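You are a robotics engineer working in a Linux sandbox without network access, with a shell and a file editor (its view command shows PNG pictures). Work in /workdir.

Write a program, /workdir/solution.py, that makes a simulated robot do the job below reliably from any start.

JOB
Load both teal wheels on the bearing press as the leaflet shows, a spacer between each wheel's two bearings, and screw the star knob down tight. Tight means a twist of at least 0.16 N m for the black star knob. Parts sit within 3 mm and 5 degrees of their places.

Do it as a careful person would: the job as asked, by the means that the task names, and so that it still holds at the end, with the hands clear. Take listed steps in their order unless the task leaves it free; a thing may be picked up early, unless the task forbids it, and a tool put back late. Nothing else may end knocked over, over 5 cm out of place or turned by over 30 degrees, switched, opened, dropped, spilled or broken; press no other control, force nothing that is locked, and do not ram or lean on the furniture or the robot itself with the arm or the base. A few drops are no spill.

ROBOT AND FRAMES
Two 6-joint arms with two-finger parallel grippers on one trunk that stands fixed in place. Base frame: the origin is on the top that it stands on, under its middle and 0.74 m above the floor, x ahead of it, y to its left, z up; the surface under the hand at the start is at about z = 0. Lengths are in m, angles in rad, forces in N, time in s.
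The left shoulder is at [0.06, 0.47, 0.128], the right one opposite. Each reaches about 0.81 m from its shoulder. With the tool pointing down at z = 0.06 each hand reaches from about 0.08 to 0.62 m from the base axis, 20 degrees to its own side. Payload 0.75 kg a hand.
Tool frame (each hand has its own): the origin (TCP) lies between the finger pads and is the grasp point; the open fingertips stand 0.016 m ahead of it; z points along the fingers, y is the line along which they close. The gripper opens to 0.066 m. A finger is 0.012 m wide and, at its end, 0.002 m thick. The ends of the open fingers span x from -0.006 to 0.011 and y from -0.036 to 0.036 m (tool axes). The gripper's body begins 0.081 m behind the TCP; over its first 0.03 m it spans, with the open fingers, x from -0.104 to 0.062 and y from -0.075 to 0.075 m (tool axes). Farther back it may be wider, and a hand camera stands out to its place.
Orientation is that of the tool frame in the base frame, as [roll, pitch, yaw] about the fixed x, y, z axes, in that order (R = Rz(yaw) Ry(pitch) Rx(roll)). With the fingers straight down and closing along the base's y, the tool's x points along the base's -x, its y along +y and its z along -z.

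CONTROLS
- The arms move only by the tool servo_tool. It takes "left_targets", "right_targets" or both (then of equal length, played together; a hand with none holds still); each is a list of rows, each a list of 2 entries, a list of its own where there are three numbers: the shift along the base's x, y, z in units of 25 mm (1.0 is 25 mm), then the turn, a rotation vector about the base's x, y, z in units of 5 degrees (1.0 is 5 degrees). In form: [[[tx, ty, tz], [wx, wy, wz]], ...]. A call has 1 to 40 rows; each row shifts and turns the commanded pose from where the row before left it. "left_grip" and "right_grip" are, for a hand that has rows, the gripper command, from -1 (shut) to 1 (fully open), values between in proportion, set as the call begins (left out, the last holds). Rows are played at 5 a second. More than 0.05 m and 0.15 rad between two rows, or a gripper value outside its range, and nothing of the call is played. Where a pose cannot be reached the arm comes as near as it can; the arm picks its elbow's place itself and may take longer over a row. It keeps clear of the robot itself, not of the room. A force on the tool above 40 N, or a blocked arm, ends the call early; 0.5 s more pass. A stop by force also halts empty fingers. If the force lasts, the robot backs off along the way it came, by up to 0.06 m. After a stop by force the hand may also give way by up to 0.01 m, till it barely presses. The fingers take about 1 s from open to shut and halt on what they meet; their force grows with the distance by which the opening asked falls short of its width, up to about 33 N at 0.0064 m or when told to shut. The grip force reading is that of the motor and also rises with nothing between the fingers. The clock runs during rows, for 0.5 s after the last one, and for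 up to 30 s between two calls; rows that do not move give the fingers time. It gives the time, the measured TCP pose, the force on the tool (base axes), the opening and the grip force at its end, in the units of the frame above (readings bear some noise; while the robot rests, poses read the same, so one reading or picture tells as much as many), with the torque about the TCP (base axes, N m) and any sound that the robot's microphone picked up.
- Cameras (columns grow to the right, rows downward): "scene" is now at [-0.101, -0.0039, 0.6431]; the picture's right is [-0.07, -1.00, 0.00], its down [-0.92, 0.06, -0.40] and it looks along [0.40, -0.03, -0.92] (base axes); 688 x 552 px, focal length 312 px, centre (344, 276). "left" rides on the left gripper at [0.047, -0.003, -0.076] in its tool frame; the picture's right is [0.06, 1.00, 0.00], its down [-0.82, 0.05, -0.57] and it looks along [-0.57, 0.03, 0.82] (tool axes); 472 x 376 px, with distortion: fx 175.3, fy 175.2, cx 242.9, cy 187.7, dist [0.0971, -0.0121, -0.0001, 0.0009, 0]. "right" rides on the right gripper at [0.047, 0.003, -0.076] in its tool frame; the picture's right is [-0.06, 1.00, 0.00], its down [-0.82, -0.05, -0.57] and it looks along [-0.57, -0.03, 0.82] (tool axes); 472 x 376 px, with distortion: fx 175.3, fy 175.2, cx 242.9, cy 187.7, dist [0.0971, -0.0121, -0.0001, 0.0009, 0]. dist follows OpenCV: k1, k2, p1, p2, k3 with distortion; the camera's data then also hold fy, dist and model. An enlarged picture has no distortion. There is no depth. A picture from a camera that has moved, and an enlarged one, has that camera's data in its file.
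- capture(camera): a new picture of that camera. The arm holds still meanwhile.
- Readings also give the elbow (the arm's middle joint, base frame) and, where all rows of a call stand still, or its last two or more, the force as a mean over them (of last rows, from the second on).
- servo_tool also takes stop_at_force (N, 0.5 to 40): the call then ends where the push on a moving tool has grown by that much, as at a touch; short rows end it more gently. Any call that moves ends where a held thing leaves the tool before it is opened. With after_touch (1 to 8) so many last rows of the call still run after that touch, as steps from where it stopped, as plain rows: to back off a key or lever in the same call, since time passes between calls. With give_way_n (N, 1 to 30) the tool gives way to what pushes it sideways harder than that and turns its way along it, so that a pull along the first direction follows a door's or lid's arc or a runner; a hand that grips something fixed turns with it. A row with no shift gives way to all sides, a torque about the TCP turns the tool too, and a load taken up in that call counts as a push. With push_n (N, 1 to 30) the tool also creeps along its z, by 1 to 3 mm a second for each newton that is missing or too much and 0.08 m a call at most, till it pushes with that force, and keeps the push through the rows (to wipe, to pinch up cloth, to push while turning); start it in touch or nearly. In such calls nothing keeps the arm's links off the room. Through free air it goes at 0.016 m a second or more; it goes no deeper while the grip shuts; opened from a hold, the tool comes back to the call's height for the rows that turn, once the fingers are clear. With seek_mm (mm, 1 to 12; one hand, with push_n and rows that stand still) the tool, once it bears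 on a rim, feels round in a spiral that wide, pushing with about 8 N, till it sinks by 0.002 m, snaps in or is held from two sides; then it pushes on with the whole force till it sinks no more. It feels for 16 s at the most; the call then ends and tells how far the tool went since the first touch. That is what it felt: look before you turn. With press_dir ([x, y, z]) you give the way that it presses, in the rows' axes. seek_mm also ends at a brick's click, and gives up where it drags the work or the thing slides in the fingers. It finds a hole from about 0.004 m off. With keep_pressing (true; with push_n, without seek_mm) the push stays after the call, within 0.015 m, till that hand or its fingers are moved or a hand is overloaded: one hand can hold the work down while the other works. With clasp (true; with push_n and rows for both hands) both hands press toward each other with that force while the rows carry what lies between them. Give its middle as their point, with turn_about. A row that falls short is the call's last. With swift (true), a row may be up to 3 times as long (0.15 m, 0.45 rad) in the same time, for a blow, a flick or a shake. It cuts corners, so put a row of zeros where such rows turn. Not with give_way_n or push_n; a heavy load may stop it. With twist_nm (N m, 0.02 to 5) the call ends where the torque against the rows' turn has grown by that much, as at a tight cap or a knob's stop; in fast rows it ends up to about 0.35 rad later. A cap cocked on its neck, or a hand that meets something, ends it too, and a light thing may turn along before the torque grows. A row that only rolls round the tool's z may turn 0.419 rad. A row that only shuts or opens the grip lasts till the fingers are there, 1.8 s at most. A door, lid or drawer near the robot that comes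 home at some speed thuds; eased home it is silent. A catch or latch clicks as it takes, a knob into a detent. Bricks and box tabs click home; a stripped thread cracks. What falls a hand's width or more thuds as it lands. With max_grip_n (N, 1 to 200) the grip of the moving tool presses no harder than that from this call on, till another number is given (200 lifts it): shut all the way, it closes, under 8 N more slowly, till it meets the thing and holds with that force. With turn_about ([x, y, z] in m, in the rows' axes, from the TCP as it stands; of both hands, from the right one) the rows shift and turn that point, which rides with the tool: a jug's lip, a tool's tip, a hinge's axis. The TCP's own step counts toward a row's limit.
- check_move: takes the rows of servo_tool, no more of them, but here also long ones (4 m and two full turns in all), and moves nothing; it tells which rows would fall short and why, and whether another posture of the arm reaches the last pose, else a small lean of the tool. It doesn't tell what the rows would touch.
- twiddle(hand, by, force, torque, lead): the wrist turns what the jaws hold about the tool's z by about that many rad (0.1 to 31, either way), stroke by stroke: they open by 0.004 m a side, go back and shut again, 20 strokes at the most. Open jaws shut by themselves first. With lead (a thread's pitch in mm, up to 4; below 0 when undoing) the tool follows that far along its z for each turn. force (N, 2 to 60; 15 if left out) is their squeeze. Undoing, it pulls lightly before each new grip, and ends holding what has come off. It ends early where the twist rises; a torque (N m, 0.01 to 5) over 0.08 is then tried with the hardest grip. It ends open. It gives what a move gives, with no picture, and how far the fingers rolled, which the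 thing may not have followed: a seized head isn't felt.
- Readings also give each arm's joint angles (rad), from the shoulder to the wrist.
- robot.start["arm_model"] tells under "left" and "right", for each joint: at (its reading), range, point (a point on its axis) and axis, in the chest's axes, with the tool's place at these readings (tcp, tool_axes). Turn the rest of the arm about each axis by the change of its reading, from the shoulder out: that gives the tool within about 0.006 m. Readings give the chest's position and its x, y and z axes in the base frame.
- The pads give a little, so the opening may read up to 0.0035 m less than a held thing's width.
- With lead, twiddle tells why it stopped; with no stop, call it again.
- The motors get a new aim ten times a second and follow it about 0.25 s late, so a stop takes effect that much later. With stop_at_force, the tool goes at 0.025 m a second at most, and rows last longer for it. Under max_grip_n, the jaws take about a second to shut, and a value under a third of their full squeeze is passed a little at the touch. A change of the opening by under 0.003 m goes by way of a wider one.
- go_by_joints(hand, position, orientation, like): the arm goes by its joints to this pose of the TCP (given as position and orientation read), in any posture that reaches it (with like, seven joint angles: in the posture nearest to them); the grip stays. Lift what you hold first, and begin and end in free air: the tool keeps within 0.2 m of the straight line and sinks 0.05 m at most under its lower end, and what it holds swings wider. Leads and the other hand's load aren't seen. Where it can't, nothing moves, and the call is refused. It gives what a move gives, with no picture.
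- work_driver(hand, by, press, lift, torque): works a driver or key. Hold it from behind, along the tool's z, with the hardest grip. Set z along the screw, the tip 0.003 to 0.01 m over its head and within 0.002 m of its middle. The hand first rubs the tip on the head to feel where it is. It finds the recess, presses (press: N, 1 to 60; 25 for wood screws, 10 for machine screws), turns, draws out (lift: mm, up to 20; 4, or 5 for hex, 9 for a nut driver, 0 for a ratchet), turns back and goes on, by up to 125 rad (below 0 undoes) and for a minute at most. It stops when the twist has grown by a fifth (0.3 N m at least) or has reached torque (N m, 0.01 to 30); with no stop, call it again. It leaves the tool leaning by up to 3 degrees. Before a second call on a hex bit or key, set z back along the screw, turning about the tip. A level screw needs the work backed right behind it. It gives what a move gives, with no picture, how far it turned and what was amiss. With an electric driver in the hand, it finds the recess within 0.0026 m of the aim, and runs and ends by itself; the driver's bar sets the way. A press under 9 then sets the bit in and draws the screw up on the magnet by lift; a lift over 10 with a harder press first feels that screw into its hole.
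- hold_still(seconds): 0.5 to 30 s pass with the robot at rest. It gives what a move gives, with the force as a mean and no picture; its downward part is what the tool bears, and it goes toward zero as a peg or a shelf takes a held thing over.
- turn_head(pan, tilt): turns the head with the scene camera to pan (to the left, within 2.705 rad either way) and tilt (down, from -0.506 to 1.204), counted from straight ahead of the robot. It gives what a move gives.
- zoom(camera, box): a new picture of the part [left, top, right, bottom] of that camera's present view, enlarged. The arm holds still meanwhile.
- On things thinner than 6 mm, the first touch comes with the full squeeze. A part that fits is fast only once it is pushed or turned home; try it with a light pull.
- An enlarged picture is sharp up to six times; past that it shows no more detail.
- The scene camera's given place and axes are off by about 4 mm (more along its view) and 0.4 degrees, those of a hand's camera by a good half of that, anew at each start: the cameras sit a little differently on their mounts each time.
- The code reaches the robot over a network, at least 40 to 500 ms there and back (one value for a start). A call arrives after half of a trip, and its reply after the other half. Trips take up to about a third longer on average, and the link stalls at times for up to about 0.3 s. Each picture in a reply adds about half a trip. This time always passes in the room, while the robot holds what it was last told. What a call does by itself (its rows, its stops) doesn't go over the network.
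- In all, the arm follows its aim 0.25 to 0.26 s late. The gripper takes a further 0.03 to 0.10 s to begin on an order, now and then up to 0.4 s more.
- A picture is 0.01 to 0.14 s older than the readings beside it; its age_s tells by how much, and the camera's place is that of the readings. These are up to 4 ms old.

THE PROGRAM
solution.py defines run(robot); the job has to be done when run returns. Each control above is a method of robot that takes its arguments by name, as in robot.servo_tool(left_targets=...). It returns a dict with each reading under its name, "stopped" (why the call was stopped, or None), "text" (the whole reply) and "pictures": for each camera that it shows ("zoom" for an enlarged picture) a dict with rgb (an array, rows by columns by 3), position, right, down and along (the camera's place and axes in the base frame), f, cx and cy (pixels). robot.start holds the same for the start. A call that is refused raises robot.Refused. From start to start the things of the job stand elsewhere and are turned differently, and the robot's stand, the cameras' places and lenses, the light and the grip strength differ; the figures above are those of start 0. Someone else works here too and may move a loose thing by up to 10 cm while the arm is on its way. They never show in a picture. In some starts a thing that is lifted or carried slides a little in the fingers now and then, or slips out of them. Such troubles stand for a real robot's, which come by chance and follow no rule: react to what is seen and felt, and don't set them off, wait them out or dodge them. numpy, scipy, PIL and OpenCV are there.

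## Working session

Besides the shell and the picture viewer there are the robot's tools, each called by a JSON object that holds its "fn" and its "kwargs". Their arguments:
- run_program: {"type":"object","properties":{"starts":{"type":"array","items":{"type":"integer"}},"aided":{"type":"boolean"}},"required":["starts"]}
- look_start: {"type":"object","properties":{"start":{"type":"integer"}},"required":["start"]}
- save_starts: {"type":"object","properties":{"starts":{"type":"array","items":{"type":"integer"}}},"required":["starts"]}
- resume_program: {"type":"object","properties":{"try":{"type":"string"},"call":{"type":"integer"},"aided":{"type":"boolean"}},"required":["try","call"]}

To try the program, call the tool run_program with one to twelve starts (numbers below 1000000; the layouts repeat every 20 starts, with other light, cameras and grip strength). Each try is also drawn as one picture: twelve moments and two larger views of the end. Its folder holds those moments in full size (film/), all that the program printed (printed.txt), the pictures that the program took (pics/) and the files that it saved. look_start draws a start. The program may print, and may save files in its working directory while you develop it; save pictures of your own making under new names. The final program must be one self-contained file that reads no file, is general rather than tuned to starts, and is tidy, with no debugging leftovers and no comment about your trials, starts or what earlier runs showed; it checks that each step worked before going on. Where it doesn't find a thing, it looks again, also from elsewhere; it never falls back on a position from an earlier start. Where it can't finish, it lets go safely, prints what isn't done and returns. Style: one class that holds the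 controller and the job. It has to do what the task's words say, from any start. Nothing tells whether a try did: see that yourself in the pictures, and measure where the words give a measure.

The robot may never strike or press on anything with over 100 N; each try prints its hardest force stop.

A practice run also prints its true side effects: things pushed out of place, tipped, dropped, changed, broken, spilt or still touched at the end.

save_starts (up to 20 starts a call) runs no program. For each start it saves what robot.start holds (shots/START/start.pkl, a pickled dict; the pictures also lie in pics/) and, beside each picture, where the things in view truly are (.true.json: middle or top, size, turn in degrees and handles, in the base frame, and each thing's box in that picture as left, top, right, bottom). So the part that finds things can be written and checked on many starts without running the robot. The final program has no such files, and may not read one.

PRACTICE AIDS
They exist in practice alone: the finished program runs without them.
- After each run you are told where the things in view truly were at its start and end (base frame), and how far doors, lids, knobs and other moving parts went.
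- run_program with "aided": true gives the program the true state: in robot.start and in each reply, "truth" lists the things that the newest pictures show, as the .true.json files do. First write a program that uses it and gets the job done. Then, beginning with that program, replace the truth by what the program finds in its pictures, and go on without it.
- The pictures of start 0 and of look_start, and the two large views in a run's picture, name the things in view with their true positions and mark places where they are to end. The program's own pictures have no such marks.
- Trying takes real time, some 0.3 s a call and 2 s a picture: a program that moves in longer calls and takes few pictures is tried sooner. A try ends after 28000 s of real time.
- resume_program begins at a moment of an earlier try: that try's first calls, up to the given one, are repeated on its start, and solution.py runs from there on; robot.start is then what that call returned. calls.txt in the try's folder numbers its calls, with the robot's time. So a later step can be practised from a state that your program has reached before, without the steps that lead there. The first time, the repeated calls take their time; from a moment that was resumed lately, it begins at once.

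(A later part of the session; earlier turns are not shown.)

View /workdir/runs/001_start0/pics/005_zoom.png

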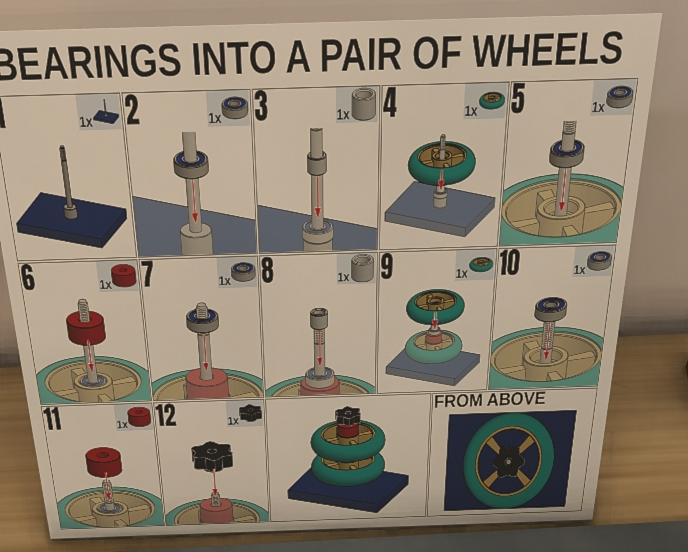

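View /workdir/runs/001_start0/pics/006_zoom.png

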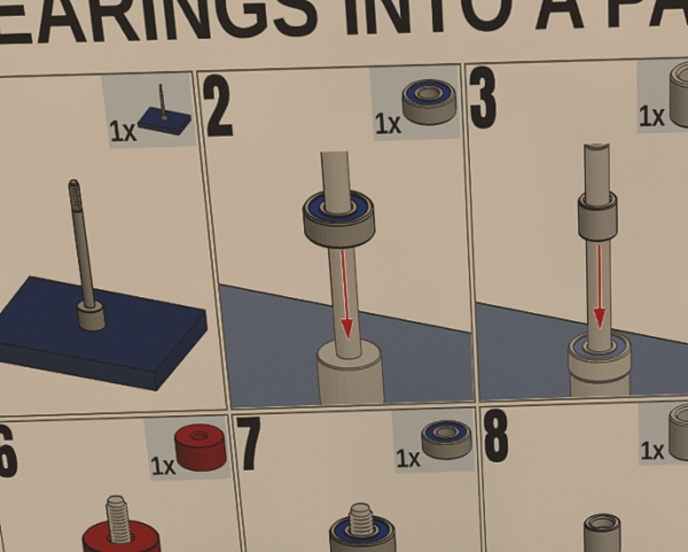

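View /workdir/runs/001_start0/pics/007_zoom.png

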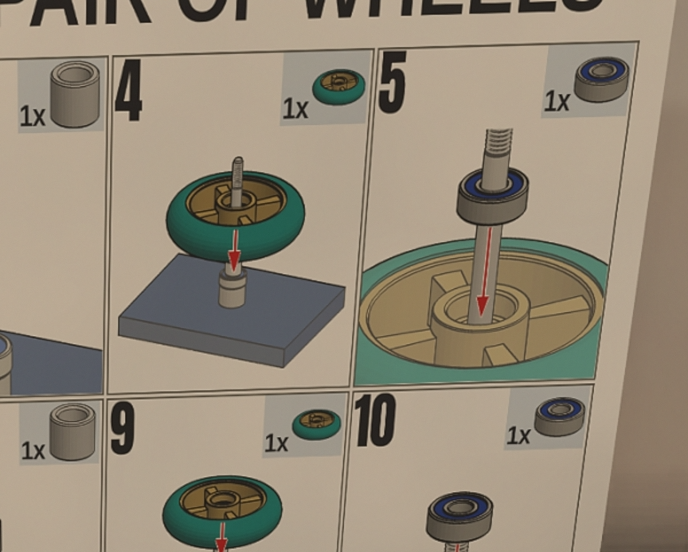

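View /workdir/runs/001_start0/pics/008_zoom.png

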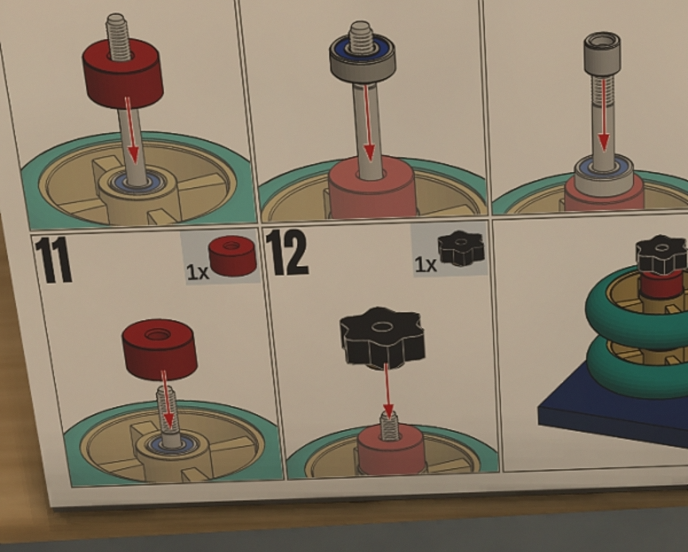

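View /workdir/runs/001_start0/pics/009_zoom.png

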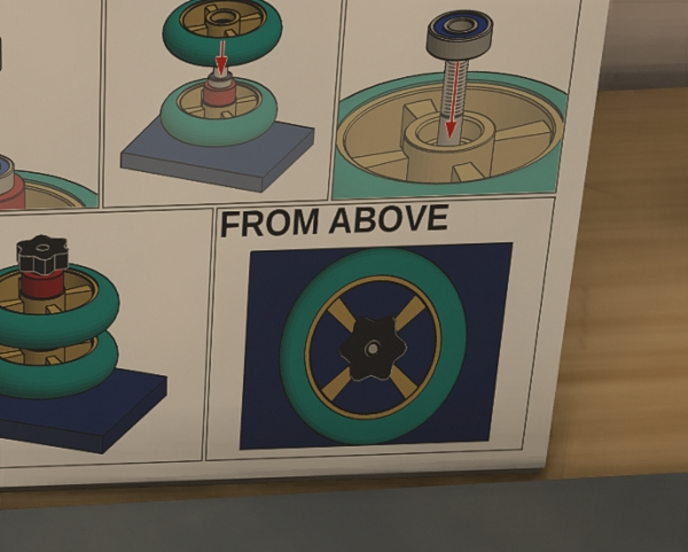

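View /workdir/runs/001_start0/pics/010_zoom.png

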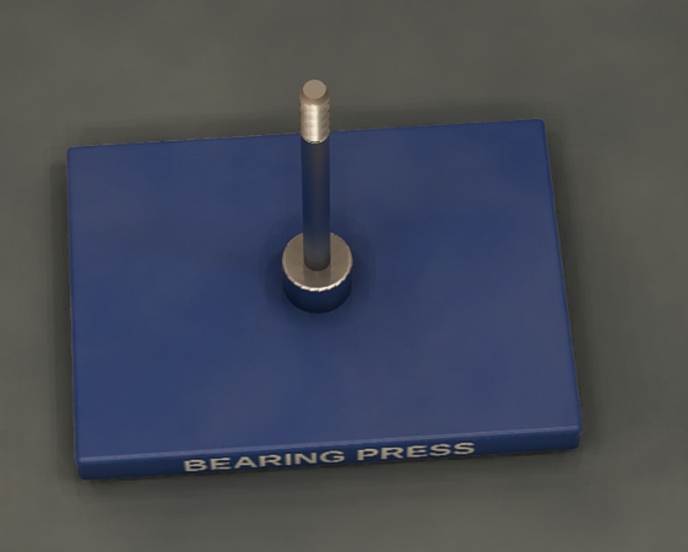

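View /workdir/runs/001_start0/pics/011_zoom.png

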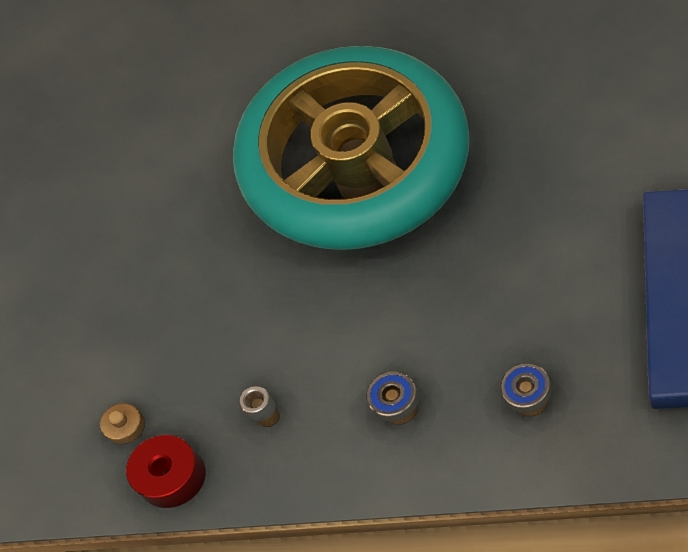

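View /workdir/runs/001_start0/pics/012_zoom.png

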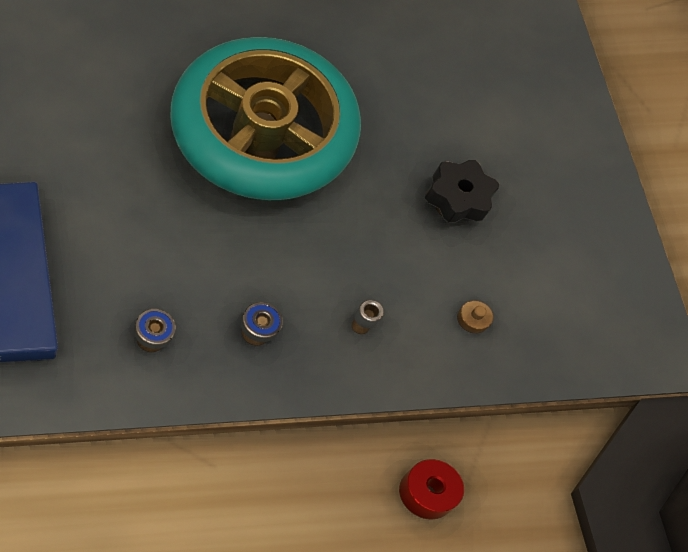

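View /workdir/runs/001_start0/film.png

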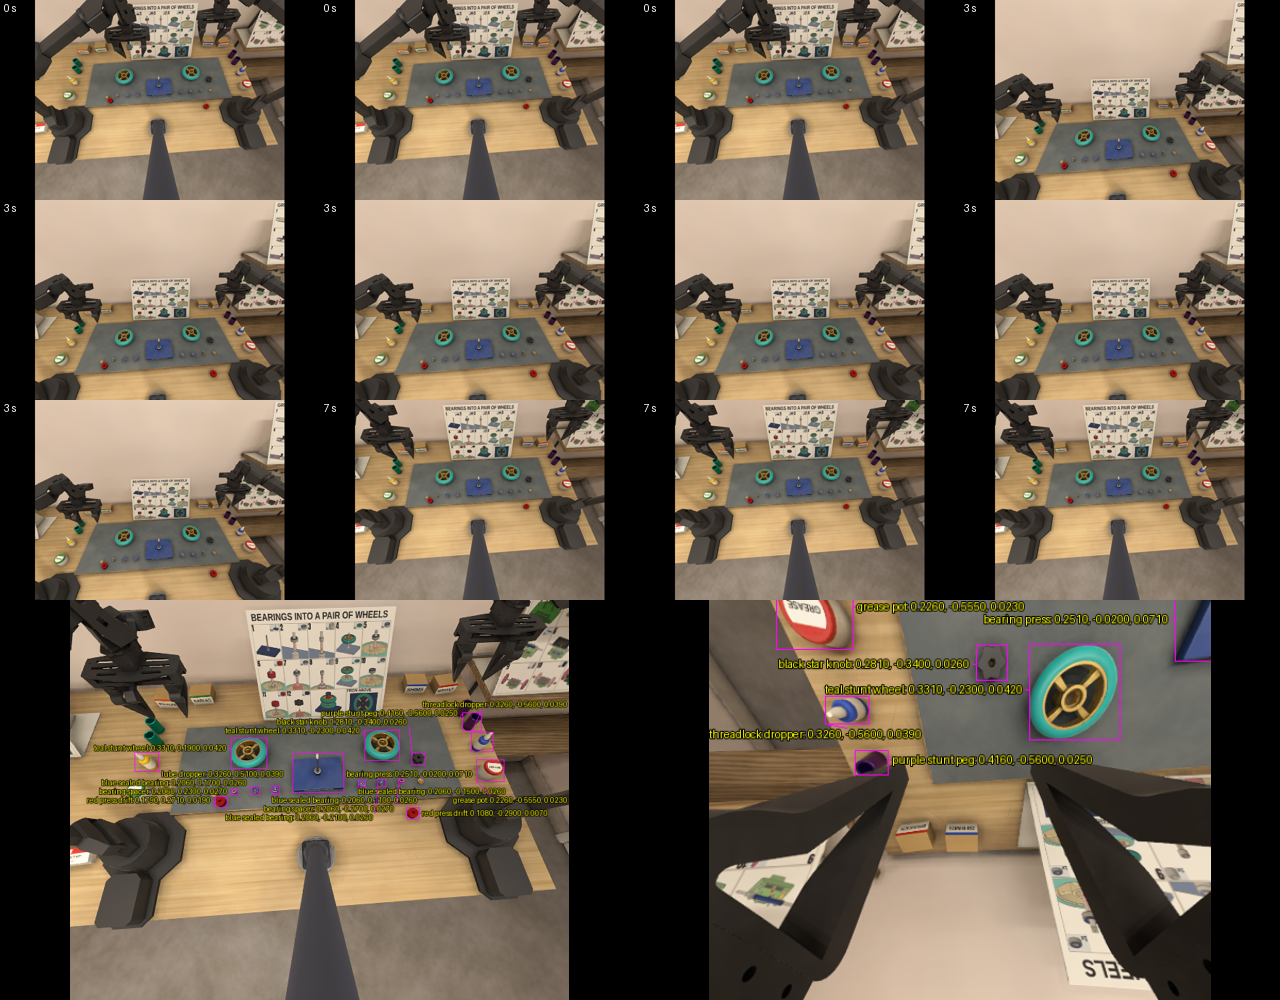

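```bash
cd /workdir; cat > t_truth.py <<'EOF'
import json,pickle,numpy as np
from PIL import Image
ims=[]
for s in range(20):
    d=pickle.load(open(f'shots/{s}/start.pkl','rb'))
    T=json.load(open(f'shots/{s}/pics/000_scene.true.json'))
    if s==0: print(T if not isinstance(T,list) else T[:2]); print(d.keys())
    T=T if isinstance(T,list) else T['things']
    print('---',s,d['left_position'],d['right_position'],d['head pan, tilt'],d['chest position'], np.round(d['pictures']['scene']['position'],3), d['pictures']['scene']['f'])
    for t in T:
        if any(k in t['name'] for k in('bearing','teal','drift','knob','board','leaflet')):
            print('   ',t['name'],t.get('centre',t.get('middle')),t['size'],t.get('yaw'),t.get('tilt'),t.get('foot_top_z'))
EOF
python3 t_truth.py | head -150; ls shots/0 shots/0/pics
```

```text
{'time_s': 0.0, 'things': [{'name': 'bearing press', 'centre': [0.251, -0.02, 0.071], 'size': [0.15, 0.11, 0.117], 'yaw': -90.0, 'tilt': 0, 'foot_top_z': [0.012, 0.129], 'box': [307, 211, 377, 265]}, {'name': 'blue sealed bearing', 'centre': [0.206, 0.11, 0.026], 'size': [0.022, 0.022, 0.007], 'yaw': -90.0, 'tilt': 0, 'foot_top_z': [0.022, 0.029], 'box': [278, 255, 288, 266]}, {'name': 'bearing spacer', 'centre': [0.206, 0.23, 0.027], 'size': [0.012, 0.013, 0.01], 'yaw': -90.0, 'tilt': 0, 'foot_top_z': [0.022, 0.032], 'box': [223, 260, 231, 267]}, {'name': 'teal stunt wheel', 'centre': [0.331, 0.19, 0.042], 'size': [0.108, 0.108, 0.024], 'yaw': -90.0, 'tilt': 0, 'foot_top_z': [0.03, 0.054], 'box': [222, 189, 271, 232]}, {'name': 'blue sealed bearing', 'centre': [0.206, 0.17, 0.026], 'size': [0.022, 0.022, 0.007], 'yaw': -90.0, 'tilt': 0, 'foot_top_z': [0.022, 0.029], 'box': [250, 257, 261, 267]}, {'name': 'red press drift', 'centre': [0.179, 0.271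, 0.019], 'size': [0.029, 0.029, 0.014], 'yaw': -61.0, 'tilt': 0, 'foot_top_z': [0.012, 0.026], 'box': [200, 270, 216, 286]}, {'name': 'blue sealed bearing', 'centre': [0.206, -0.15, 0.026], 'size': [0.022, 0.022, 0.007], 'yaw': -90.0, 'tilt': 0, 'foot_top_z': [0.022, 0.029], 'box': [397, 248, 407, 258]}, {'name': 'bearing spacer', 'centre': [0.206, -0.27, 0.027], 'size': [0.012, 0.013, 0.01], 'yaw': -90.0, 'tilt': 0, 'foot_top_z': [0.022, 0.032], 'box': [453, 246, 460, 253]}, {'name': 'teal stunt wheel', 'centre': [0.331, -0.23, 0.042], 'size': [0.108, 0.108, 0.024], 'yaw': -90.0, 'tilt': 0, 'foot_top_z': [0.03, 0.054], 'box': [406, 179, 454, 220]}, {'name': 'blue sealed bearing', 'centre': [0.206, -0.21, 0.026], 'size': [0.022, 0.022, 0.007], 'yaw': -90.0, 'tilt': 0, 'foot_top_z': [0.022, 0.029], 'box': [424, 246, 435, 257]}, {'name': 'red press drift', 'centre': [0.108, -0.29, 0.007], 'size': [0.029, 0.029, 0.014], 'yaw': 45.0, 'tilt': 0, 'foot_top_z': [0.0, 0.014], 'box': [464, 286, 481, 302]}, {'name': 'black star knob', 'centre': [0.281, -0.34, 0.026], 'size': [0.037, 0.035, 0.016], 'yaw': -90.0, 'tilt': 0, 'foot_top_z': [0.018, 0.034], 'box': [471, 210, 489, 226]}, {'name': 'wheel press kit board', 'centre': [0.311, -0.02, 0.018], 'size': [0.88, 0.32, 0.035], 'yaw': -90.0, 'tilt': 0, 'foot_top_z': [0.0, 0.035], 'box': [138, 158, 544, 298]}, {'name': 'wheel press leaflet', 'centre': [0.582, -0.056, 0.133], 'size': [0.42, 0.193, 0.265], 'yaw': -91.0, 'tilt': 0, 'foot_top_z': [0.0, 0.265], 'box': [261, 9, 450, 166]}, {'name': 'threadlock dropper', 'centre': [0.326, -0.56, 0.039], 'size': [0.029, 0.029, 0.078], 'yaw': 90.0, 'tilt': 0, 'foot_top_z': [0.0, 0.078], 'box': [553, 182, 583, 209]}, {'name': 'purple stunt peg', 'centre': [0.416, -0.56, 0.025], 'size': [0.035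, 0.035, 0.05], 'yaw': 90.0, 'tilt': 0, 'foot_top_z': [0.0, 0.05], 'box': [541, 155, 567, 180]}]}
dict_keys(['stopped', 'text', 'time', 'left_position', 'left_orientation', 'left_wrist_force', 'left_torque', 'left_finger_gap', 'left_grip_force', 'left_joint angles', 'left_elbow', 'right_position', 'right_orientation', 'right_wrist_force', 'right_torque', 'right_finger_gap', 'right_grip_force', 'right_joint angles', 'right_elbow', 'chest position', 'chest axes', 'head pan, tilt', 'pictures', 'arm_model'])
--- 0 [0.2733, 0.092, 0.279] [0.3357, -0.2485, 0.2807] [-0.066, 1.162] [-0.0002, 0.0001, 0.128] [-0.101 -0.004  0.643] 312.0
    bearing press [0.251, -0.02, 0.071] [0.15, 0.11, 0.117] -90.0 0 [0.012, 0.129]
    blue sealed bearing [0.206, 0.11, 0.026] [0.022, 0.022, 0.007] -90.0 0 [0.022, 0.029]
    bearing spacer [0.206, 0.23, 0.027] [0.012, 0.013, 0.01] -90.0 0 [0.022, 0.032]
    teal stunt wheel [0.331, 0.19, 0.042] [0.108, 0.108, 0.024] -90.0 0 [0.03, 0.054]
    blue sealed bearing [0.206, 0.17, 0.026] [0.022, 0.022, 0.007] -90.0 0 [0.022, 0.029]
    red press drift [0.179, 0.271, 0.019] [0.029, 0.029, 0.014] -61.0 0 [0.012, 0.026]
    blue sealed bearing [0.206, -0.15, 0.026] [0.022, 0.022, 0.007] -90.0 0 [0.022, 0.029]
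    bearing spacer [0.206, -0.27, 0.027] [0.012, 0.013, 0.01] -90.0 0 [0.022, 0.032]
    teal stunt wheel [0.331, -0.23, 0.042] [0.108, 0.108, 0.024] -90.0 0 [0.03, 0.054]
    blue sealed bearing [0.206, -0.21, 0.026] [0.022, 0.022, 0.007] -90.0 0 [0.022, 0.029]
    red press drift [0.108, -0.29, 0.007] [0.029, 0.029, 0.014] 45.0 0 [0.0, 0.014]
    black star knob [0.281, -0.34, 0.026] [0.037, 0.035, 0.016] -90.0 0 [0.018, 0.034]
    wheel press kit board [0.311, -0.02, 0.018] [0.88, 0.32, 0.035] -90.0 0 [0.0, 0.035]
    wheel press leaflet [0.582, -0.056, 0.133] [0.42, 0.193, 0.265] -91.0 0 [0.0, 0.265]
--- 1 [0.2804, 0.069, 0.2801] [0.3164, -0.1568, 0.2809] [-0.103, 1.07] [0.0, -0.0001, 0.1279] [-0.095 -0.007  0.649] 293.6
    bearing press [0.237, -0.008, 0.071] [0.15, 0.11, 0.117] -79.0 0 [0.012, 0.129]
    blue sealed bearing [0.206, 0.11, 0.026] [0.022, 0.022, 0.007] -90.0 0 [0.022, 0.029]
    bearing spacer [0.206, 0.23, 0.027] [0.012, 0.013, 0.01] -90.0 0 [0.022, 0.032]
    teal stunt wheel [0.331, 0.19, 0.042] [0.108, 0.108, 0.024] -90.0 0 [0.03, 0.054]
    blue sealed bearing [0.206, 0.17, 0.026] [0.022, 0.022, 0.007] -90.0 0 [0.022, 0.029]
    red press drift [0.135, 0.233, 0.007] [0.029, 0.029, 0.014] 144.0 0 [0.0, 0.014]
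    blue sealed bearing [0.206, -0.15, 0.026] [0.022, 0.022, 0.007] -90.0 0 [0.022, 0.029]
    bearing spacer [0.206, -0.27, 0.027] [0.012, 0.013, 0.01] -90.0 0 [0.022, 0.032]
    teal stunt wheel [0.331, -0.23, 0.042] [0.108, 0.108, 0.024] -90.0 0 [0.03, 0.054]
    blue sealed bearing [0.206, -0.21, 0.026] [0.022, 0.022, 0.007] -90.0 0 [0.022, 0.029]
    red press drift [0.13, -0.175, 0.007] [0.029, 0.029, 0.014] -73.0 0 [0.0, 0.014]
    black star knob [0.281, -0.34, 0.026] [0.037, 0.035, 0.016] -90.0 0 [0.018, 0.034]
    wheel press kit board [0.311, -0.02, 0.018] [0.88, 0.32, 0.035] -90.0 0 [0.0, 0.035]
    wheel press leaflet [0.588, -0.046, 0.133] [0.42, 0.193, 0.265] -90.0 0 [0.0, 0.265]
--- 2 [0.269, 0.1042, 0.2802] [0.2738, -0.0895, 0.28] [-0.183, 0.951] [0.0001, 0.0001, 0.128] [-0.088 -0.013  0.657] 328.6
    bearing press [0.317, 0.037, 0.071] [0.15, 0.11, 0.117] -131.0 0 [0.012, 0.129]
    blue sealed bearing [0.256, 0.16, 0.026] [0.022, 0.022, 0.007] -90.0 0 [0.022, 0.029]
    bearing spacer [0.256, 0.28, 0.027] [0.012, 0.013, 0.01] -90.0 0 [0.022, 0.032]
    teal stunt wheel [0.381, 0.24, 0.042] [0.108, 0.108, 0.024] -90.0 0 [0.03, 0.054]
    blue sealed bearing [0.256, 0.22, 0.026] [0.022, 0.022, 0.007] -90.0 0 [0.022, 0.029]
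    red press drift [0.16, 0.267, 0.007] [0.029, 0.029, 0.014] 42.0 0 [0.0, 0.014]
    blue sealed bearing [0.256, -0.1, 0.026] [0.022, 0.022, 0.007] -90.0 0 [0.022, 0.029]
    bearing spacer [0.256, -0.22, 0.027] [0.012, 0.013, 0.01] -90.0 0 [0.022, 0.032]
    teal stunt wheel [0.381, -0.18, 0.042] [0.108, 0.108, 0.024] -90.0 0 [0.03, 0.054]
    blue sealed bearing [0.256, -0.16, 0.026] [0.022, 0.022, 0.007] -90.0 0 [0.022, 0.029]
    red press drift [0.277, -0.362, 0.019] [0.029, 0.029, 0.014] -135.0 0 [0.012, 0.026]
    black star knob [0.331, -0.29, 0.026] [0.037, 0.035, 0.016] -90.0 0 [0.018, 0.034]
    wheel press kit board [0.361, 0.03, 0.018] [0.88, 0.32, 0.035] -90.0 0 [0.0, 0.035]
    wheel press leaflet [0.635, 0.09, 0.133] [0.42, 0.193, 0.265] -90.0 0 [0.0, 0.265]
--- 3 [0.2771, 0.0791, 0.2789] [0.3039, -0.1792, 0.2803] [-0.241, 0.984] [-0.0001, -0.0001, 0.1281] [-0.091 -0.017  0.655] 322.8
    bearing press [0.251, -0.02, 0.071] [0.15, 0.11, 0.117] -90.0 0 [0.012, 0.129]
    blue sealed bearing [0.206, 0.11, 0.026] [0.022, 0.022, 0.007] -90.0 0 [0.022, 0.029]
    bearing spacer [0.206, 0.23, 0.027] [0.012, 0.013, 0.01] -90.0 0 [0.022, 0.032]
    teal stunt wheel [0.331, 0.19, 0.042] [0.108, 0.108, 0.024] -90.0 0 [0.03, 0.054]
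    blue sealed bearing [0.206, 0.17, 0.026] [0.022, 0.022, 0.007] -90.0 0 [0.022, 0.029]
    red press drift [0.135, 0.233, 0.007] [0.029, 0.029, 0.014] -53.0 0 [0.0, 0.014]
    blue sealed bearing [0.206, -0.15, 0.026] [0.022, 0.022, 0.007] -90.0 0 [0.022, 0.029]
    bearing spacer [0.206, -0.27, 0.027] [0.012, 0.013, 0.01] -90.0 0 [0.022, 0.032]
    teal stunt wheel [0.331, -0.23, 0.042] [0.108, 0.108, 0.024] -90.0 0 [0.03, 0.054]
    blue sealed bearing [0.206, -0.21, 0.026] [0.022, 0.022, 0.007] -90.0 0 [0.022, 0.029]
    red press drift [0.139, -0.305, 0.013] [0.029, 0.029, 0.014] 144.0 29 [-0.003, 0.029]
    black star knob [0.281, -0.34, 0.026] [0.037, 0.035, 0.016] -90.0 0 [0.018, 0.034]
    wheel press kit board [0.311, -0.02, 0.018] [0.88, 0.32, 0.035] -90.0 0 [0.0, 0.035]
    wheel press leaflet [0.576, -0.02, 0.133] [0.42, 0.193, 0.265] -90.0 0 [0.0, 0.265]
--- 4 [0.2861, 0.038, 0.2806] [0.2869, -0.2065, 0.2805] [-0.14, 1.031] [0.0001, 0.0, 0.1279] [-0.092 -0.01   0.652] 266.4
    bearing press [0.251, -0.02, 0.071] [0.15, 0.11, 0.117] -90.0 0 [0.012, 0.129]
    blue sealed bearing [0.206, 0.11, 0.026] [0.022, 0.022, 0.007] -90.0 0 [0.022, 0.029]
    bearing spacer [0.206, 0.23, 0.027] [0.012, 0.013, 0.01] -90.0 0 [0.022, 0.032]
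    teal stunt wheel [0.331, 0.19, 0.042] [0.108, 0.108, 0.024] -90.0 0 [0.03, 0.054]
    blue sealed bearing [0.206, 0.17, 0.026] [0.022, 0.022, 0.007] -90.0 0 [0.022, 0.029]
    red press drift [0.343, 0.3, 0.019] [0.029, 0.029, 0.014] -92.0 0 [0.012, 0.026]
    blue sealed bearing [0.206, -0.15, 0.026] [0.022, 0.022, 0.007] -90.0 0 [0.022, 0.029]
    bearing spacer [0.206, -0.27, 0.027] [0.012, 0.013, 0.01] -90.0 0 [0.022, 0.032]
    teal stunt wheel [0.331, -0.23, 0.042] [0.108, 0.108, 0.024] -90.0 0 [0.03, 0.054]
    blue sealed bearing [0.206, -0.21, 0.026] [0.022, 0.022, 0.007] -90.0 0 [0.022, 0.029]
    red press drift [0.122, -0.329, 0.007] [0.029, 0.029, 0.014] 157.0 0 [0.0, 0.014]
    black star knob [0.297, -0.348, 0.023] [0.037, 0.035, 0.016] -151.0 25 [0.005, 0.041]
    wheel press kit board [0.311, -0.02, 0.018] [0.88, 0.32, 0.035] -90.0 0 [0.0, 0.035]
    wheel press leaflet [0.576, -0.02, 0.133] [0.42, 0.193, 0.265] -90.0 0 [0.0, 0.265]
--- 5 [0.2784, 0.0765, 0.279] [0.3337, -0.2518, 0.2802] [-0.328, 0.944] [-0.0001, 0.0001, 0.1279] [-0.09  -0.024  0.658] 300.0
    bearing press [0.251, -0.02, 0.071] [0.15, 0.11, 0.117] -90.0 0 [0.012, 0.129]
    blue sealed bearing [0.206, 0.11, 0.026] [0.022, 0.022, 0.007] -90.0 0 [0.022, 0.029]
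    bearing spacer [0.206, 0.23, 0.027] [0.012, 0.013, 0.01] -90.0 0 [0.022, 0.032]
    teal stunt wheel [0.331, 0.19, 0.042] [0.108, 0.108, 0.024] -90.0 0 [0.03, 0.054]
    blue sealed bearing [0.206, 0.17, 0.026] [0.022, 0.022, 0.007] -90.0 0 [0.022, 0.029]
    red press drift [0.108, -0.001, 0.007] [0.029, 0.029, 0.014] 120.0 0 [0.0, 0.014]
    blue sealed bearing [0.206, -0.15, 0.026] [0.022, 0.022, 0.007] -90.0 0 [0.022, 0.029]
    teal stunt wheel [0.331, -0.23, 0.042] [0.108, 0.108, 0.024] -90.0 0 [0.03, 0.054]
    blue sealed bearing [0.206, -0.21, 0.026] [0.022, 0.022, 0.007] -90.0 0 [0.022, 0.029]
    red press drift [0.198, -0.413, 0.019] [0.029, 0.029, 0.014] -21.0 0 [0.012, 0.026]
    black star knob [0.281, -0.34, 0.026] [0.037, 0.035, 0.016] -90.0 0 [0.018, 0.034]
    wheel press kit board [0.311, -0.02, 0.018] [0.88, 0.32, 0.035] -90.0 0 [0.0, 0.035]
    wheel press leaflet [0.576, -0.02, 0.133] [0.42, 0.193, 0.265] -90.0 0 [0.0, 0.265]
--- 6 [0.2728, 0.0938, 0.2798] [0.2969, -0.1918, 0.3183] [0.061, 1.072] [-0.0, 0.0001, 0.1281] [-0.094  0.004  0.649] 319.8
    bearing press [0.237, -0.016, 0.071] [0.15, 0.11, 0.117] -91.0 0 [0.012, 0.129]
    blue sealed bearing [0.195, 0.115, 0.026] [0.022, 0.022, 0.007] -91.0 0 [0.022, 0.029]
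    bearing spacer [0.197, 0.235, 0.027] [0.012, 0.013, 0.01] -91.0 0 [0.022, 0.032]
    teal stunt wheel [0.321, 0.192, 0.042] [0.108, 0.108, 0.024] -91.0 0 [0.03, 0.054]
    blue sealed bearing [0.196, 0.175, 0.026] [0.022, 0.022, 0.007] -91.0 0 [0.022, 0.029]
    red press drift [0.282, 0.359, 0.019] [0.029, 0.029, 0.014] -142.0 0 [0.012, 0.026]
    blue sealed bearing [0.19, -0.145, 0.026] [0.022, 0.022, 0.007] -91.0 0 [0.022, 0.029]
    bearing spacer [0.187, -0.265, 0.027] [0.012, 0.013, 0.01] -91.0 0 [0.022, 0.032]
    teal stunt wheel [0.313, -0.228, 0.042] [0.108, 0.108, 0.024] -91.0 0 [0.03, 0.054]
    blue sealed bearing [0.189, -0.205, 0.026] [0.022, 0.022, 0.007] -91.0 0 [0.022, 0.029]
    red press drift [0.131, 0.0, 0.015] [0.029, 0.029, 0.014] -69.0 46 [-0.004, 0.034]
    black star knob [0.261, -0.337, 0.026] [0.037, 0.035, 0.016] -91.0 0 [0.018, 0.034]
    wheel press kit board [0.297, -0.017, 0.018] [0.88, 0.32, 0.035] -91.0 0 [0.0, 0.035]
    wheel press leaflet [0.579, -0.021, 0.133] [0.42, 0.193, 0.265] -89.0 0 [0.0, 0.265]
--- 7 [0.2852, 0.0449, 0.2797] [0.3076, -0.1728, 0.2807] [-0.216, 1.141] [0.0002, -0.0001, 0.128] [-0.101 -0.013  0.644] 334.5
    bearing press [0.297, -0.013, 0.071] [0.15, 0.11, 0.117] -27.0 0 [0.012, 0.129]
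    blue sealed bearing [0.244, 0.101, 0.026] [0.022, 0.022, 0.007] -91.0 0 [0.022, 0.029]
    bearing spacer [0.246, 0.221, 0.027] [0.012, 0.013, 0.01] -91.0 0 [0.022, 0.032]
    teal stunt wheel [0.37, 0.18, 0.042] [0.108, 0.108, 0.024] -91.0 0 [0.03, 0.054]
    blue sealed bearing [0.245, 0.161, 0.026] [0.022, 0.022, 0.007] -91.0 0 [0.022, 0.029]
    red press drift [0.198, 0.147, 0.019] [0.029, 0.029, 0.014] 108.0 0 [0.012, 0.026]
    blue sealed bearing [0.242, -0.159, 0.026] [0.022, 0.022, 0.007] -91.0 0 [0.022, 0.029]
    bearing spacer [0.241, -0.279, 0.027] [0.012, 0.013, 0.01] -91.0 0 [0.022, 0.032]
    teal stunt wheel [0.366, -0.24, 0.042] [0.108, 0.108, 0.024] -91.0 0 [0.03, 0.054]
    blue sealed bearing [0.241, -0.219, 0.026] [0.022, 0.022, 0.007] -91.0 0 [0.022, 0.029]
    red press drift [0.334, -0.418, 0.019] [0.029, 0.029, 0.014] -79.0 0 [0.012, 0.026]
    black star knob [0.315, -0.35, 0.026] [0.037, 0.035, 0.016] -91.0 0 [0.018, 0.034]
    wheel press kit board [0.348, -0.03, 0.018] [0.88, 0.32, 0.035] -91.0 0 [0.0, 0.035]
    wheel press leaflet [0.625, -0.011, 0.133] [0.42, 0.193, 0.265] -90.0 0 [0.0, 0.265]
--- 8 [0.3185, 0.1531, 0.2796] [0.3183, -0.1526, 0.2791] [0.079, 1.089] [-0.0, -0.0, 0.128] [-0.096  0.005  0.648] 338.6
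    bearing press [0.246, 0.012, 0.071] [0.15, 0.11, 0.117] -91.0 0 [0.012, 0.129]
    blue sealed bearing [0.202, 0.143, 0.026] [0.022, 0.022, 0.007] -91.0 0 [0.022, 0.029]
    bearing spacer [0.203, 0.263, 0.027] [0.012, 0.013, 0.01] -91.0 0 [0.022, 0.032]
    teal stunt wheel [0.328, 0.222, 0.042] [0.108, 0.108, 0.024] -91.0 0 [0.03, 0.054]
    blue sealed bearing [0.203, 0.203, 0.026] [0.022, 0.022, 0.007] -91.0 0 [0.022, 0.029]
    red press drift [0.222, 0.368, 0.019] [0.029, 0.029, 0.014] 151.0 0 [0.012, 0.026]
    blue sealed bearing [0.2, -0.117, 0.026] [0.022, 0.022, 0.007] -91.0 0 [0.022, 0.029]
    bearing spacer [0.199, -0.237, 0.027] [0.012, 0.013, 0.01] -91.0 0 [0.022, 0.032]
    teal stunt wheel [0.324, -0.198, 0.042] [0.108, 0.108, 0.024] -91.0 0 [0.03, 0.054]
    blue sealed bearing [0.199, -0.177, 0.026] [0.022, 0.022, 0.007] -91.0 0 [0.022, 0.029]
    red press drift [0.183, -0.347, 0.019] [0.029, 0.029, 0.014] -153.0 0 [0.012, 0.026]
    black star knob [0.273, -0.308, 0.026] [0.037, 0.035, 0.016] -91.0 0 [0.018, 0.034]
    wheel press kit board [0.306, 0.012, 0.018] [0.88, 0.32, 0.035] -91.0 0 [0.0, 0.035]
    wheel press leaflet [0.576, 0.03, 0.133] [0.42, 0.193, 0.265] -90.0 0 [0.0, 0.265]
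--- 9 [0.2695, 0.1034, 0.28] [0.3149, -0.1596, 0.2812] [-0.182, 0.859] [-0.0001, 0.0002, 0.1279] [-0.083 -0.014  0.664] 321.0
    bearing press [0.276, 0.004, 0.071] [0.15, 0.11, 0.117] 112.0 0 [0.012, 0.129]
    blue sealed bearing [0.244, 0.129, 0.026] [0.022, 0.022, 0.007] -89.0 0 [0.022, 0.029]
    bearing spacer [0.242, 0.249, 0.027] [0.012, 0.013, 0.01] -89.0 0 [0.022, 0.032]
    teal stunt wheel [0.367, 0.211, 0.042] [0.108, 0.108, 0.024] -89.0 0 [0.03, 0.054]
    blue sealed bearing [0.243, 0.189, 0.026] [0.022, 0.022, 0.007] -89.0 0 [0.022, 0.029]
    red press drift [0.405, 0.087, 0.019] [0.029, 0.029, 0.014] -179.0 0 [0.012, 0.026]
    blue sealed bearing [0.249, -0.131, 0.026] [0.022, 0.022, 0.007] -89.0 0 [0.022, 0.029]
    bearing spacer [0.251, -0.251, 0.027] [0.012, 0.013, 0.01] -89.0 0 [0.022, 0.032]
    teal stunt wheel [0.375, -0.209, 0.042] [0.108, 0.108, 0.024] -89.0 0 [0.03, 0.054]
    blue sealed bearing [0.25, -0.191, 0.026] [0.022, 0.022, 0.007] -89.0 0 [0.022, 0.029]
    red press drift [0.189, -0.244, 0.015] [0.029, 0.029, 0.014] -87.0 46 [-0.001, 0.031]
    black star knob [0.327, -0.32, 0.026] [0.037, 0.035, 0.016] -89.0 0 [0.018, 0.034]
    wheel press kit board [0.351, 0.001, 0.018] [0.88, 0.32, 0.035] -89.0 0 [0.0, 0.035]
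shots/0:
pics
start.pkl

shots/0/pics:
000_left.json
000_left.png
000_left.true.json
000_right.json
000_right.png
000_right.true.json
000_scene.json
000_scene.png
000_scene.true.json
```

```bash
cd /workdir; cat > t_truth.py <<'EOF'
import json,pickle,numpy as np
from PIL import Image
for s in range(20):
    d=pickle.load(open(f'shots/{s}/start.pkl','rb'))
    T=json.load(open(f'shots/{s}/pics/000_scene.true.json'))['things']
    B=[t for t in T if 'board' in t['name']][0]
    a=np.radians(B['yaw']+90); R=np.array([[np.cos(a),np.sin(a)],[-np.sin(a),np.cos(a)]])
    out=[]
    for t in T:
        if any(k in t['name'] for k in('bearing','teal','drift','knob')):
            p=R@(np.array(t['centre'][:2])-B['centre'][:2])
            nom={'bearing press':[(-.06,0)],'blue sealed bearing':[(-.105,.13),(-.105,.19),(-.105,-.13),(-.105,-.19)],'bearing spacer':[(-.105,.25),(-.105,-.25)],'teal stunt wheel':[(.02,.21),(.02,-.21)],'black star knob':[(-.03,-.32)],'red press drift':[(9,9)]}[t['name']]
            if min(np.hypot(*(p-n)) for n in nom)>0.004 or t['tilt']: out.append(f"{t['name'].split()[-1]} {t['centre']} y{t['yaw']:.0f} t{t['tilt']}")
    print(s,'board',B['centre'][:2],B['yaw'],len(T),'|',' | '.join(out))
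    print('     cam f',d['pictures']['left']['f'],d['pictures']['right']['f'],d['pictures']['left'].get('dist'),[t['name'] for t in T if not any(k in t['name'] for k in('bearing','teal','drift','knob','board','leaflet'))])
W=Image.new('RGB',(688*3,330*4))
for i,s in enumerate(range(1,13)):
    W.paste(Image.fromarray(pickle.load(open(f'shots/{s}/start.pkl','rb'))['pictures']['scene']['rgb']).crop((0,100,688,430)),((i%3)*688,(i//3)*330))
W.save('m1.png')
EOF
python3 t_truth.py
```

```text
0 board [0.311, -0.02] -90.0 16 | drift [0.179, 0.271, 0.019] y-61 t0 | drift [0.108, -0.29, 0.007] y45 t0
     cam f 175.3 175.3 [ 0.0971 -0.0121 -0.0001  0.0009  0.    ] ['threadlock dropper', 'purple stunt peg']
1 board [0.311, -0.02] -90.0 14 | press [0.237, -0.008, 0.071] y-79 t0 | drift [0.135, 0.233, 0.007] y144 t0 | drift [0.13, -0.175, 0.007] y-73 t0
     cam f 175.3 175.3 [ 0.0971 -0.0121 -0.0001  0.0009  0.    ] []
2 board [0.361, 0.03] -90.0 14 | press [0.317, 0.037, 0.071] y-131 t0 | drift [0.16, 0.267, 0.007] y42 t0 | drift [0.277, -0.362, 0.019] y-135 t0
     cam f 175.3 175.3 [ 0.0971 -0.0121 -0.0001  0.0009  0.    ] []
3 board [0.311, -0.02] -90.0 14 | drift [0.135, 0.233, 0.007] y-53 t0 | drift [0.139, -0.305, 0.013] y144 t29
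     cam f 175.3 175.3 [ 0.0971 -0.0121 -0.0001  0.0009  0.    ] []
4 board [0.311, -0.02] -90.0 16 | drift [0.343, 0.3, 0.019] y-92 t0 | drift [0.122, -0.329, 0.007] y157 t0 | knob [0.297, -0.348, 0.023] y-151 t25
     cam f 175.3 175.3 [ 0.0971 -0.0121 -0.0001  0.0009  0.    ] ['threadlock dropper', 'grease pot']
5 board [0.311, -0.02] -90.0 16 | drift [0.108, -0.001, 0.007] y120 t0 | drift [0.198, -0.413, 0.019] y-21 t0
     cam f 175.3 175.3 [ 0.0971 -0.0121 -0.0001  0.0009  0.    ] ['threadlock dropper', 'purple stunt peg', 'grease pot']
6 board [0.297, -0.017] -91.0 14 | drift [0.282, 0.359, 0.019] y-142 t0 | drift [0.131, 0.0, 0.015] y-69 t46
     cam f 175.3 175.3 [ 0.0971 -0.0121 -0.0001  0.0009  0.    ] []
7 board [0.348, -0.03] -91.0 14 | press [0.297, -0.013, 0.071] y-27 t0 | drift [0.198, 0.147, 0.019] y108 t0 | drift [0.334, -0.418, 0.019] y-79 t0
     cam f 175.3 175.3 [ 0.0971 -0.0121 -0.0001  0.0009  0.    ] []
8 board [0.306, 0.012] -91.0 16 | drift [0.222, 0.368, 0.019] y151 t0 | drift [0.183, -0.347, 0.019] y-153 t0
     cam f 175.3 175.3 [ 0.0971 -0.0121 -0.0001  0.0009  0.    ] ['threadlock dropper', 'grease pot']
9 board [0.351, 0.001] -89.0 16 | press [0.276, 0.004, 0.071] y112 t0 | drift [0.405, 0.087, 0.019] y-179 t0 | drift [0.189, -0.244, 0.015] y-87 t46
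     cam f 175.3 175.3 [ 0.0971 -0.0121 -0.0001  0.0009  0.    ] ['grease pot', 'threadlock dropper']
10 board [0.361, 0.03] -90.0 14 | drift [0.165, 0.247, 0.007] y-23 t0 | drift [0.16, -0.054, 0.007] y-71 t0
     cam f 175.3 175.3 [ 0.0971 -0.0121 -0.0001  0.0009  0.    ] []
11 board [0.35, 0.013] -91.0 14 | drift [0.403, 0.082, 0.019] y-14 t0 | drift [0.201, -0.33, 0.019] y20 t0 | knob [0.315, -0.325, 0.022] y90 t15
     cam f 175.3 175.3 [ 0.0971 -0.0121 -0.0001  0.0009  0.    ] []
12 board [0.303, 0.003] -90.0 13 | drift [0.127, 0.183, 0.007] y83 t0 | drift [0.15, -0.142, 0.019] y168 t0
     cam f 175.3 175.3 [ 0.0971 -0.0121 -0.0001  0.0009  0.    ] []
13 board [0.311, -0.02] -90.0 14 | drift [0.371, 0.102, 0.019] y171 t0 | drift [0.128, -0.148, 0.007] y29 t0
     cam f 175.3 175.3 [ 0.0971 -0.0121 -0.0001  0.0009  0.    ] []
14 board [0.297, 0.004] -90.0 15 | drift [0.275, 0.116, 0.019] y-28 t0 | drift [0.129, -0.241, 0.015] y-39 t40 | knob [0.284, -0.326, 0.022] y-71 t14
     cam f 175.3 175.3 [ 0.0971 -0.0121 -0.0001  0.0009  0.    ] ['threadlock dropper']
15 board [0.299, 0.014] -91.0 14 | drift [0.266, 0.324, 0.019] y-57 t0 | drift [0.332, -0.106, 0.019] y84 t0
     cam f 175.3 175.3 [ 0.0971 -0.0121 -0.0001  0.0009  0.    ] []
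16 board [0.311, 0.03] -90.0 15 | drift [0.424, 0.104, 0.019] y40 t0 | drift [0.117, -0.072, 0.007] y-180 t0
     cam f 175.3 175.3 [ 0.0971 -0.0121 -0.0001  0.0009  0.    ] ['shim carton']
17 board [0.357, 0.011] -90.0 14 | drift [0.41, 0.076, 0.019] y98 t0 | drift [0.382, -0.043, 0.019] y-105 t0 | knob [0.342, -0.324, 0.022] y162 t20
     cam f 175.3 175.3 [ 0.0971 -0.0121 -0.0001  0.0009  0.    ] []
18 board [0.302, -0.01] -89.0 14 | drift [0.275, 0.306, 0.019] y26 t0 | drift [0.15, -0.063, 0.019] y101 t0 | knob [0.269, -0.312, 0.022] y35 t14
     cam f 175.3 175.3 [ 0.0971 -0.0121 -0.0001  0.0009  0.    ] []
19 board [0.35, 0.028] -90.0 14 | drift [0.228, 0.433, 0.019] y-100 t0 | drift [0.243, -0.351, 0.019] y-127 t0
     cam f 175.3 175.3 [ 0.0971 -0.0121 -0.0001  0.0009  0.    ] []
```

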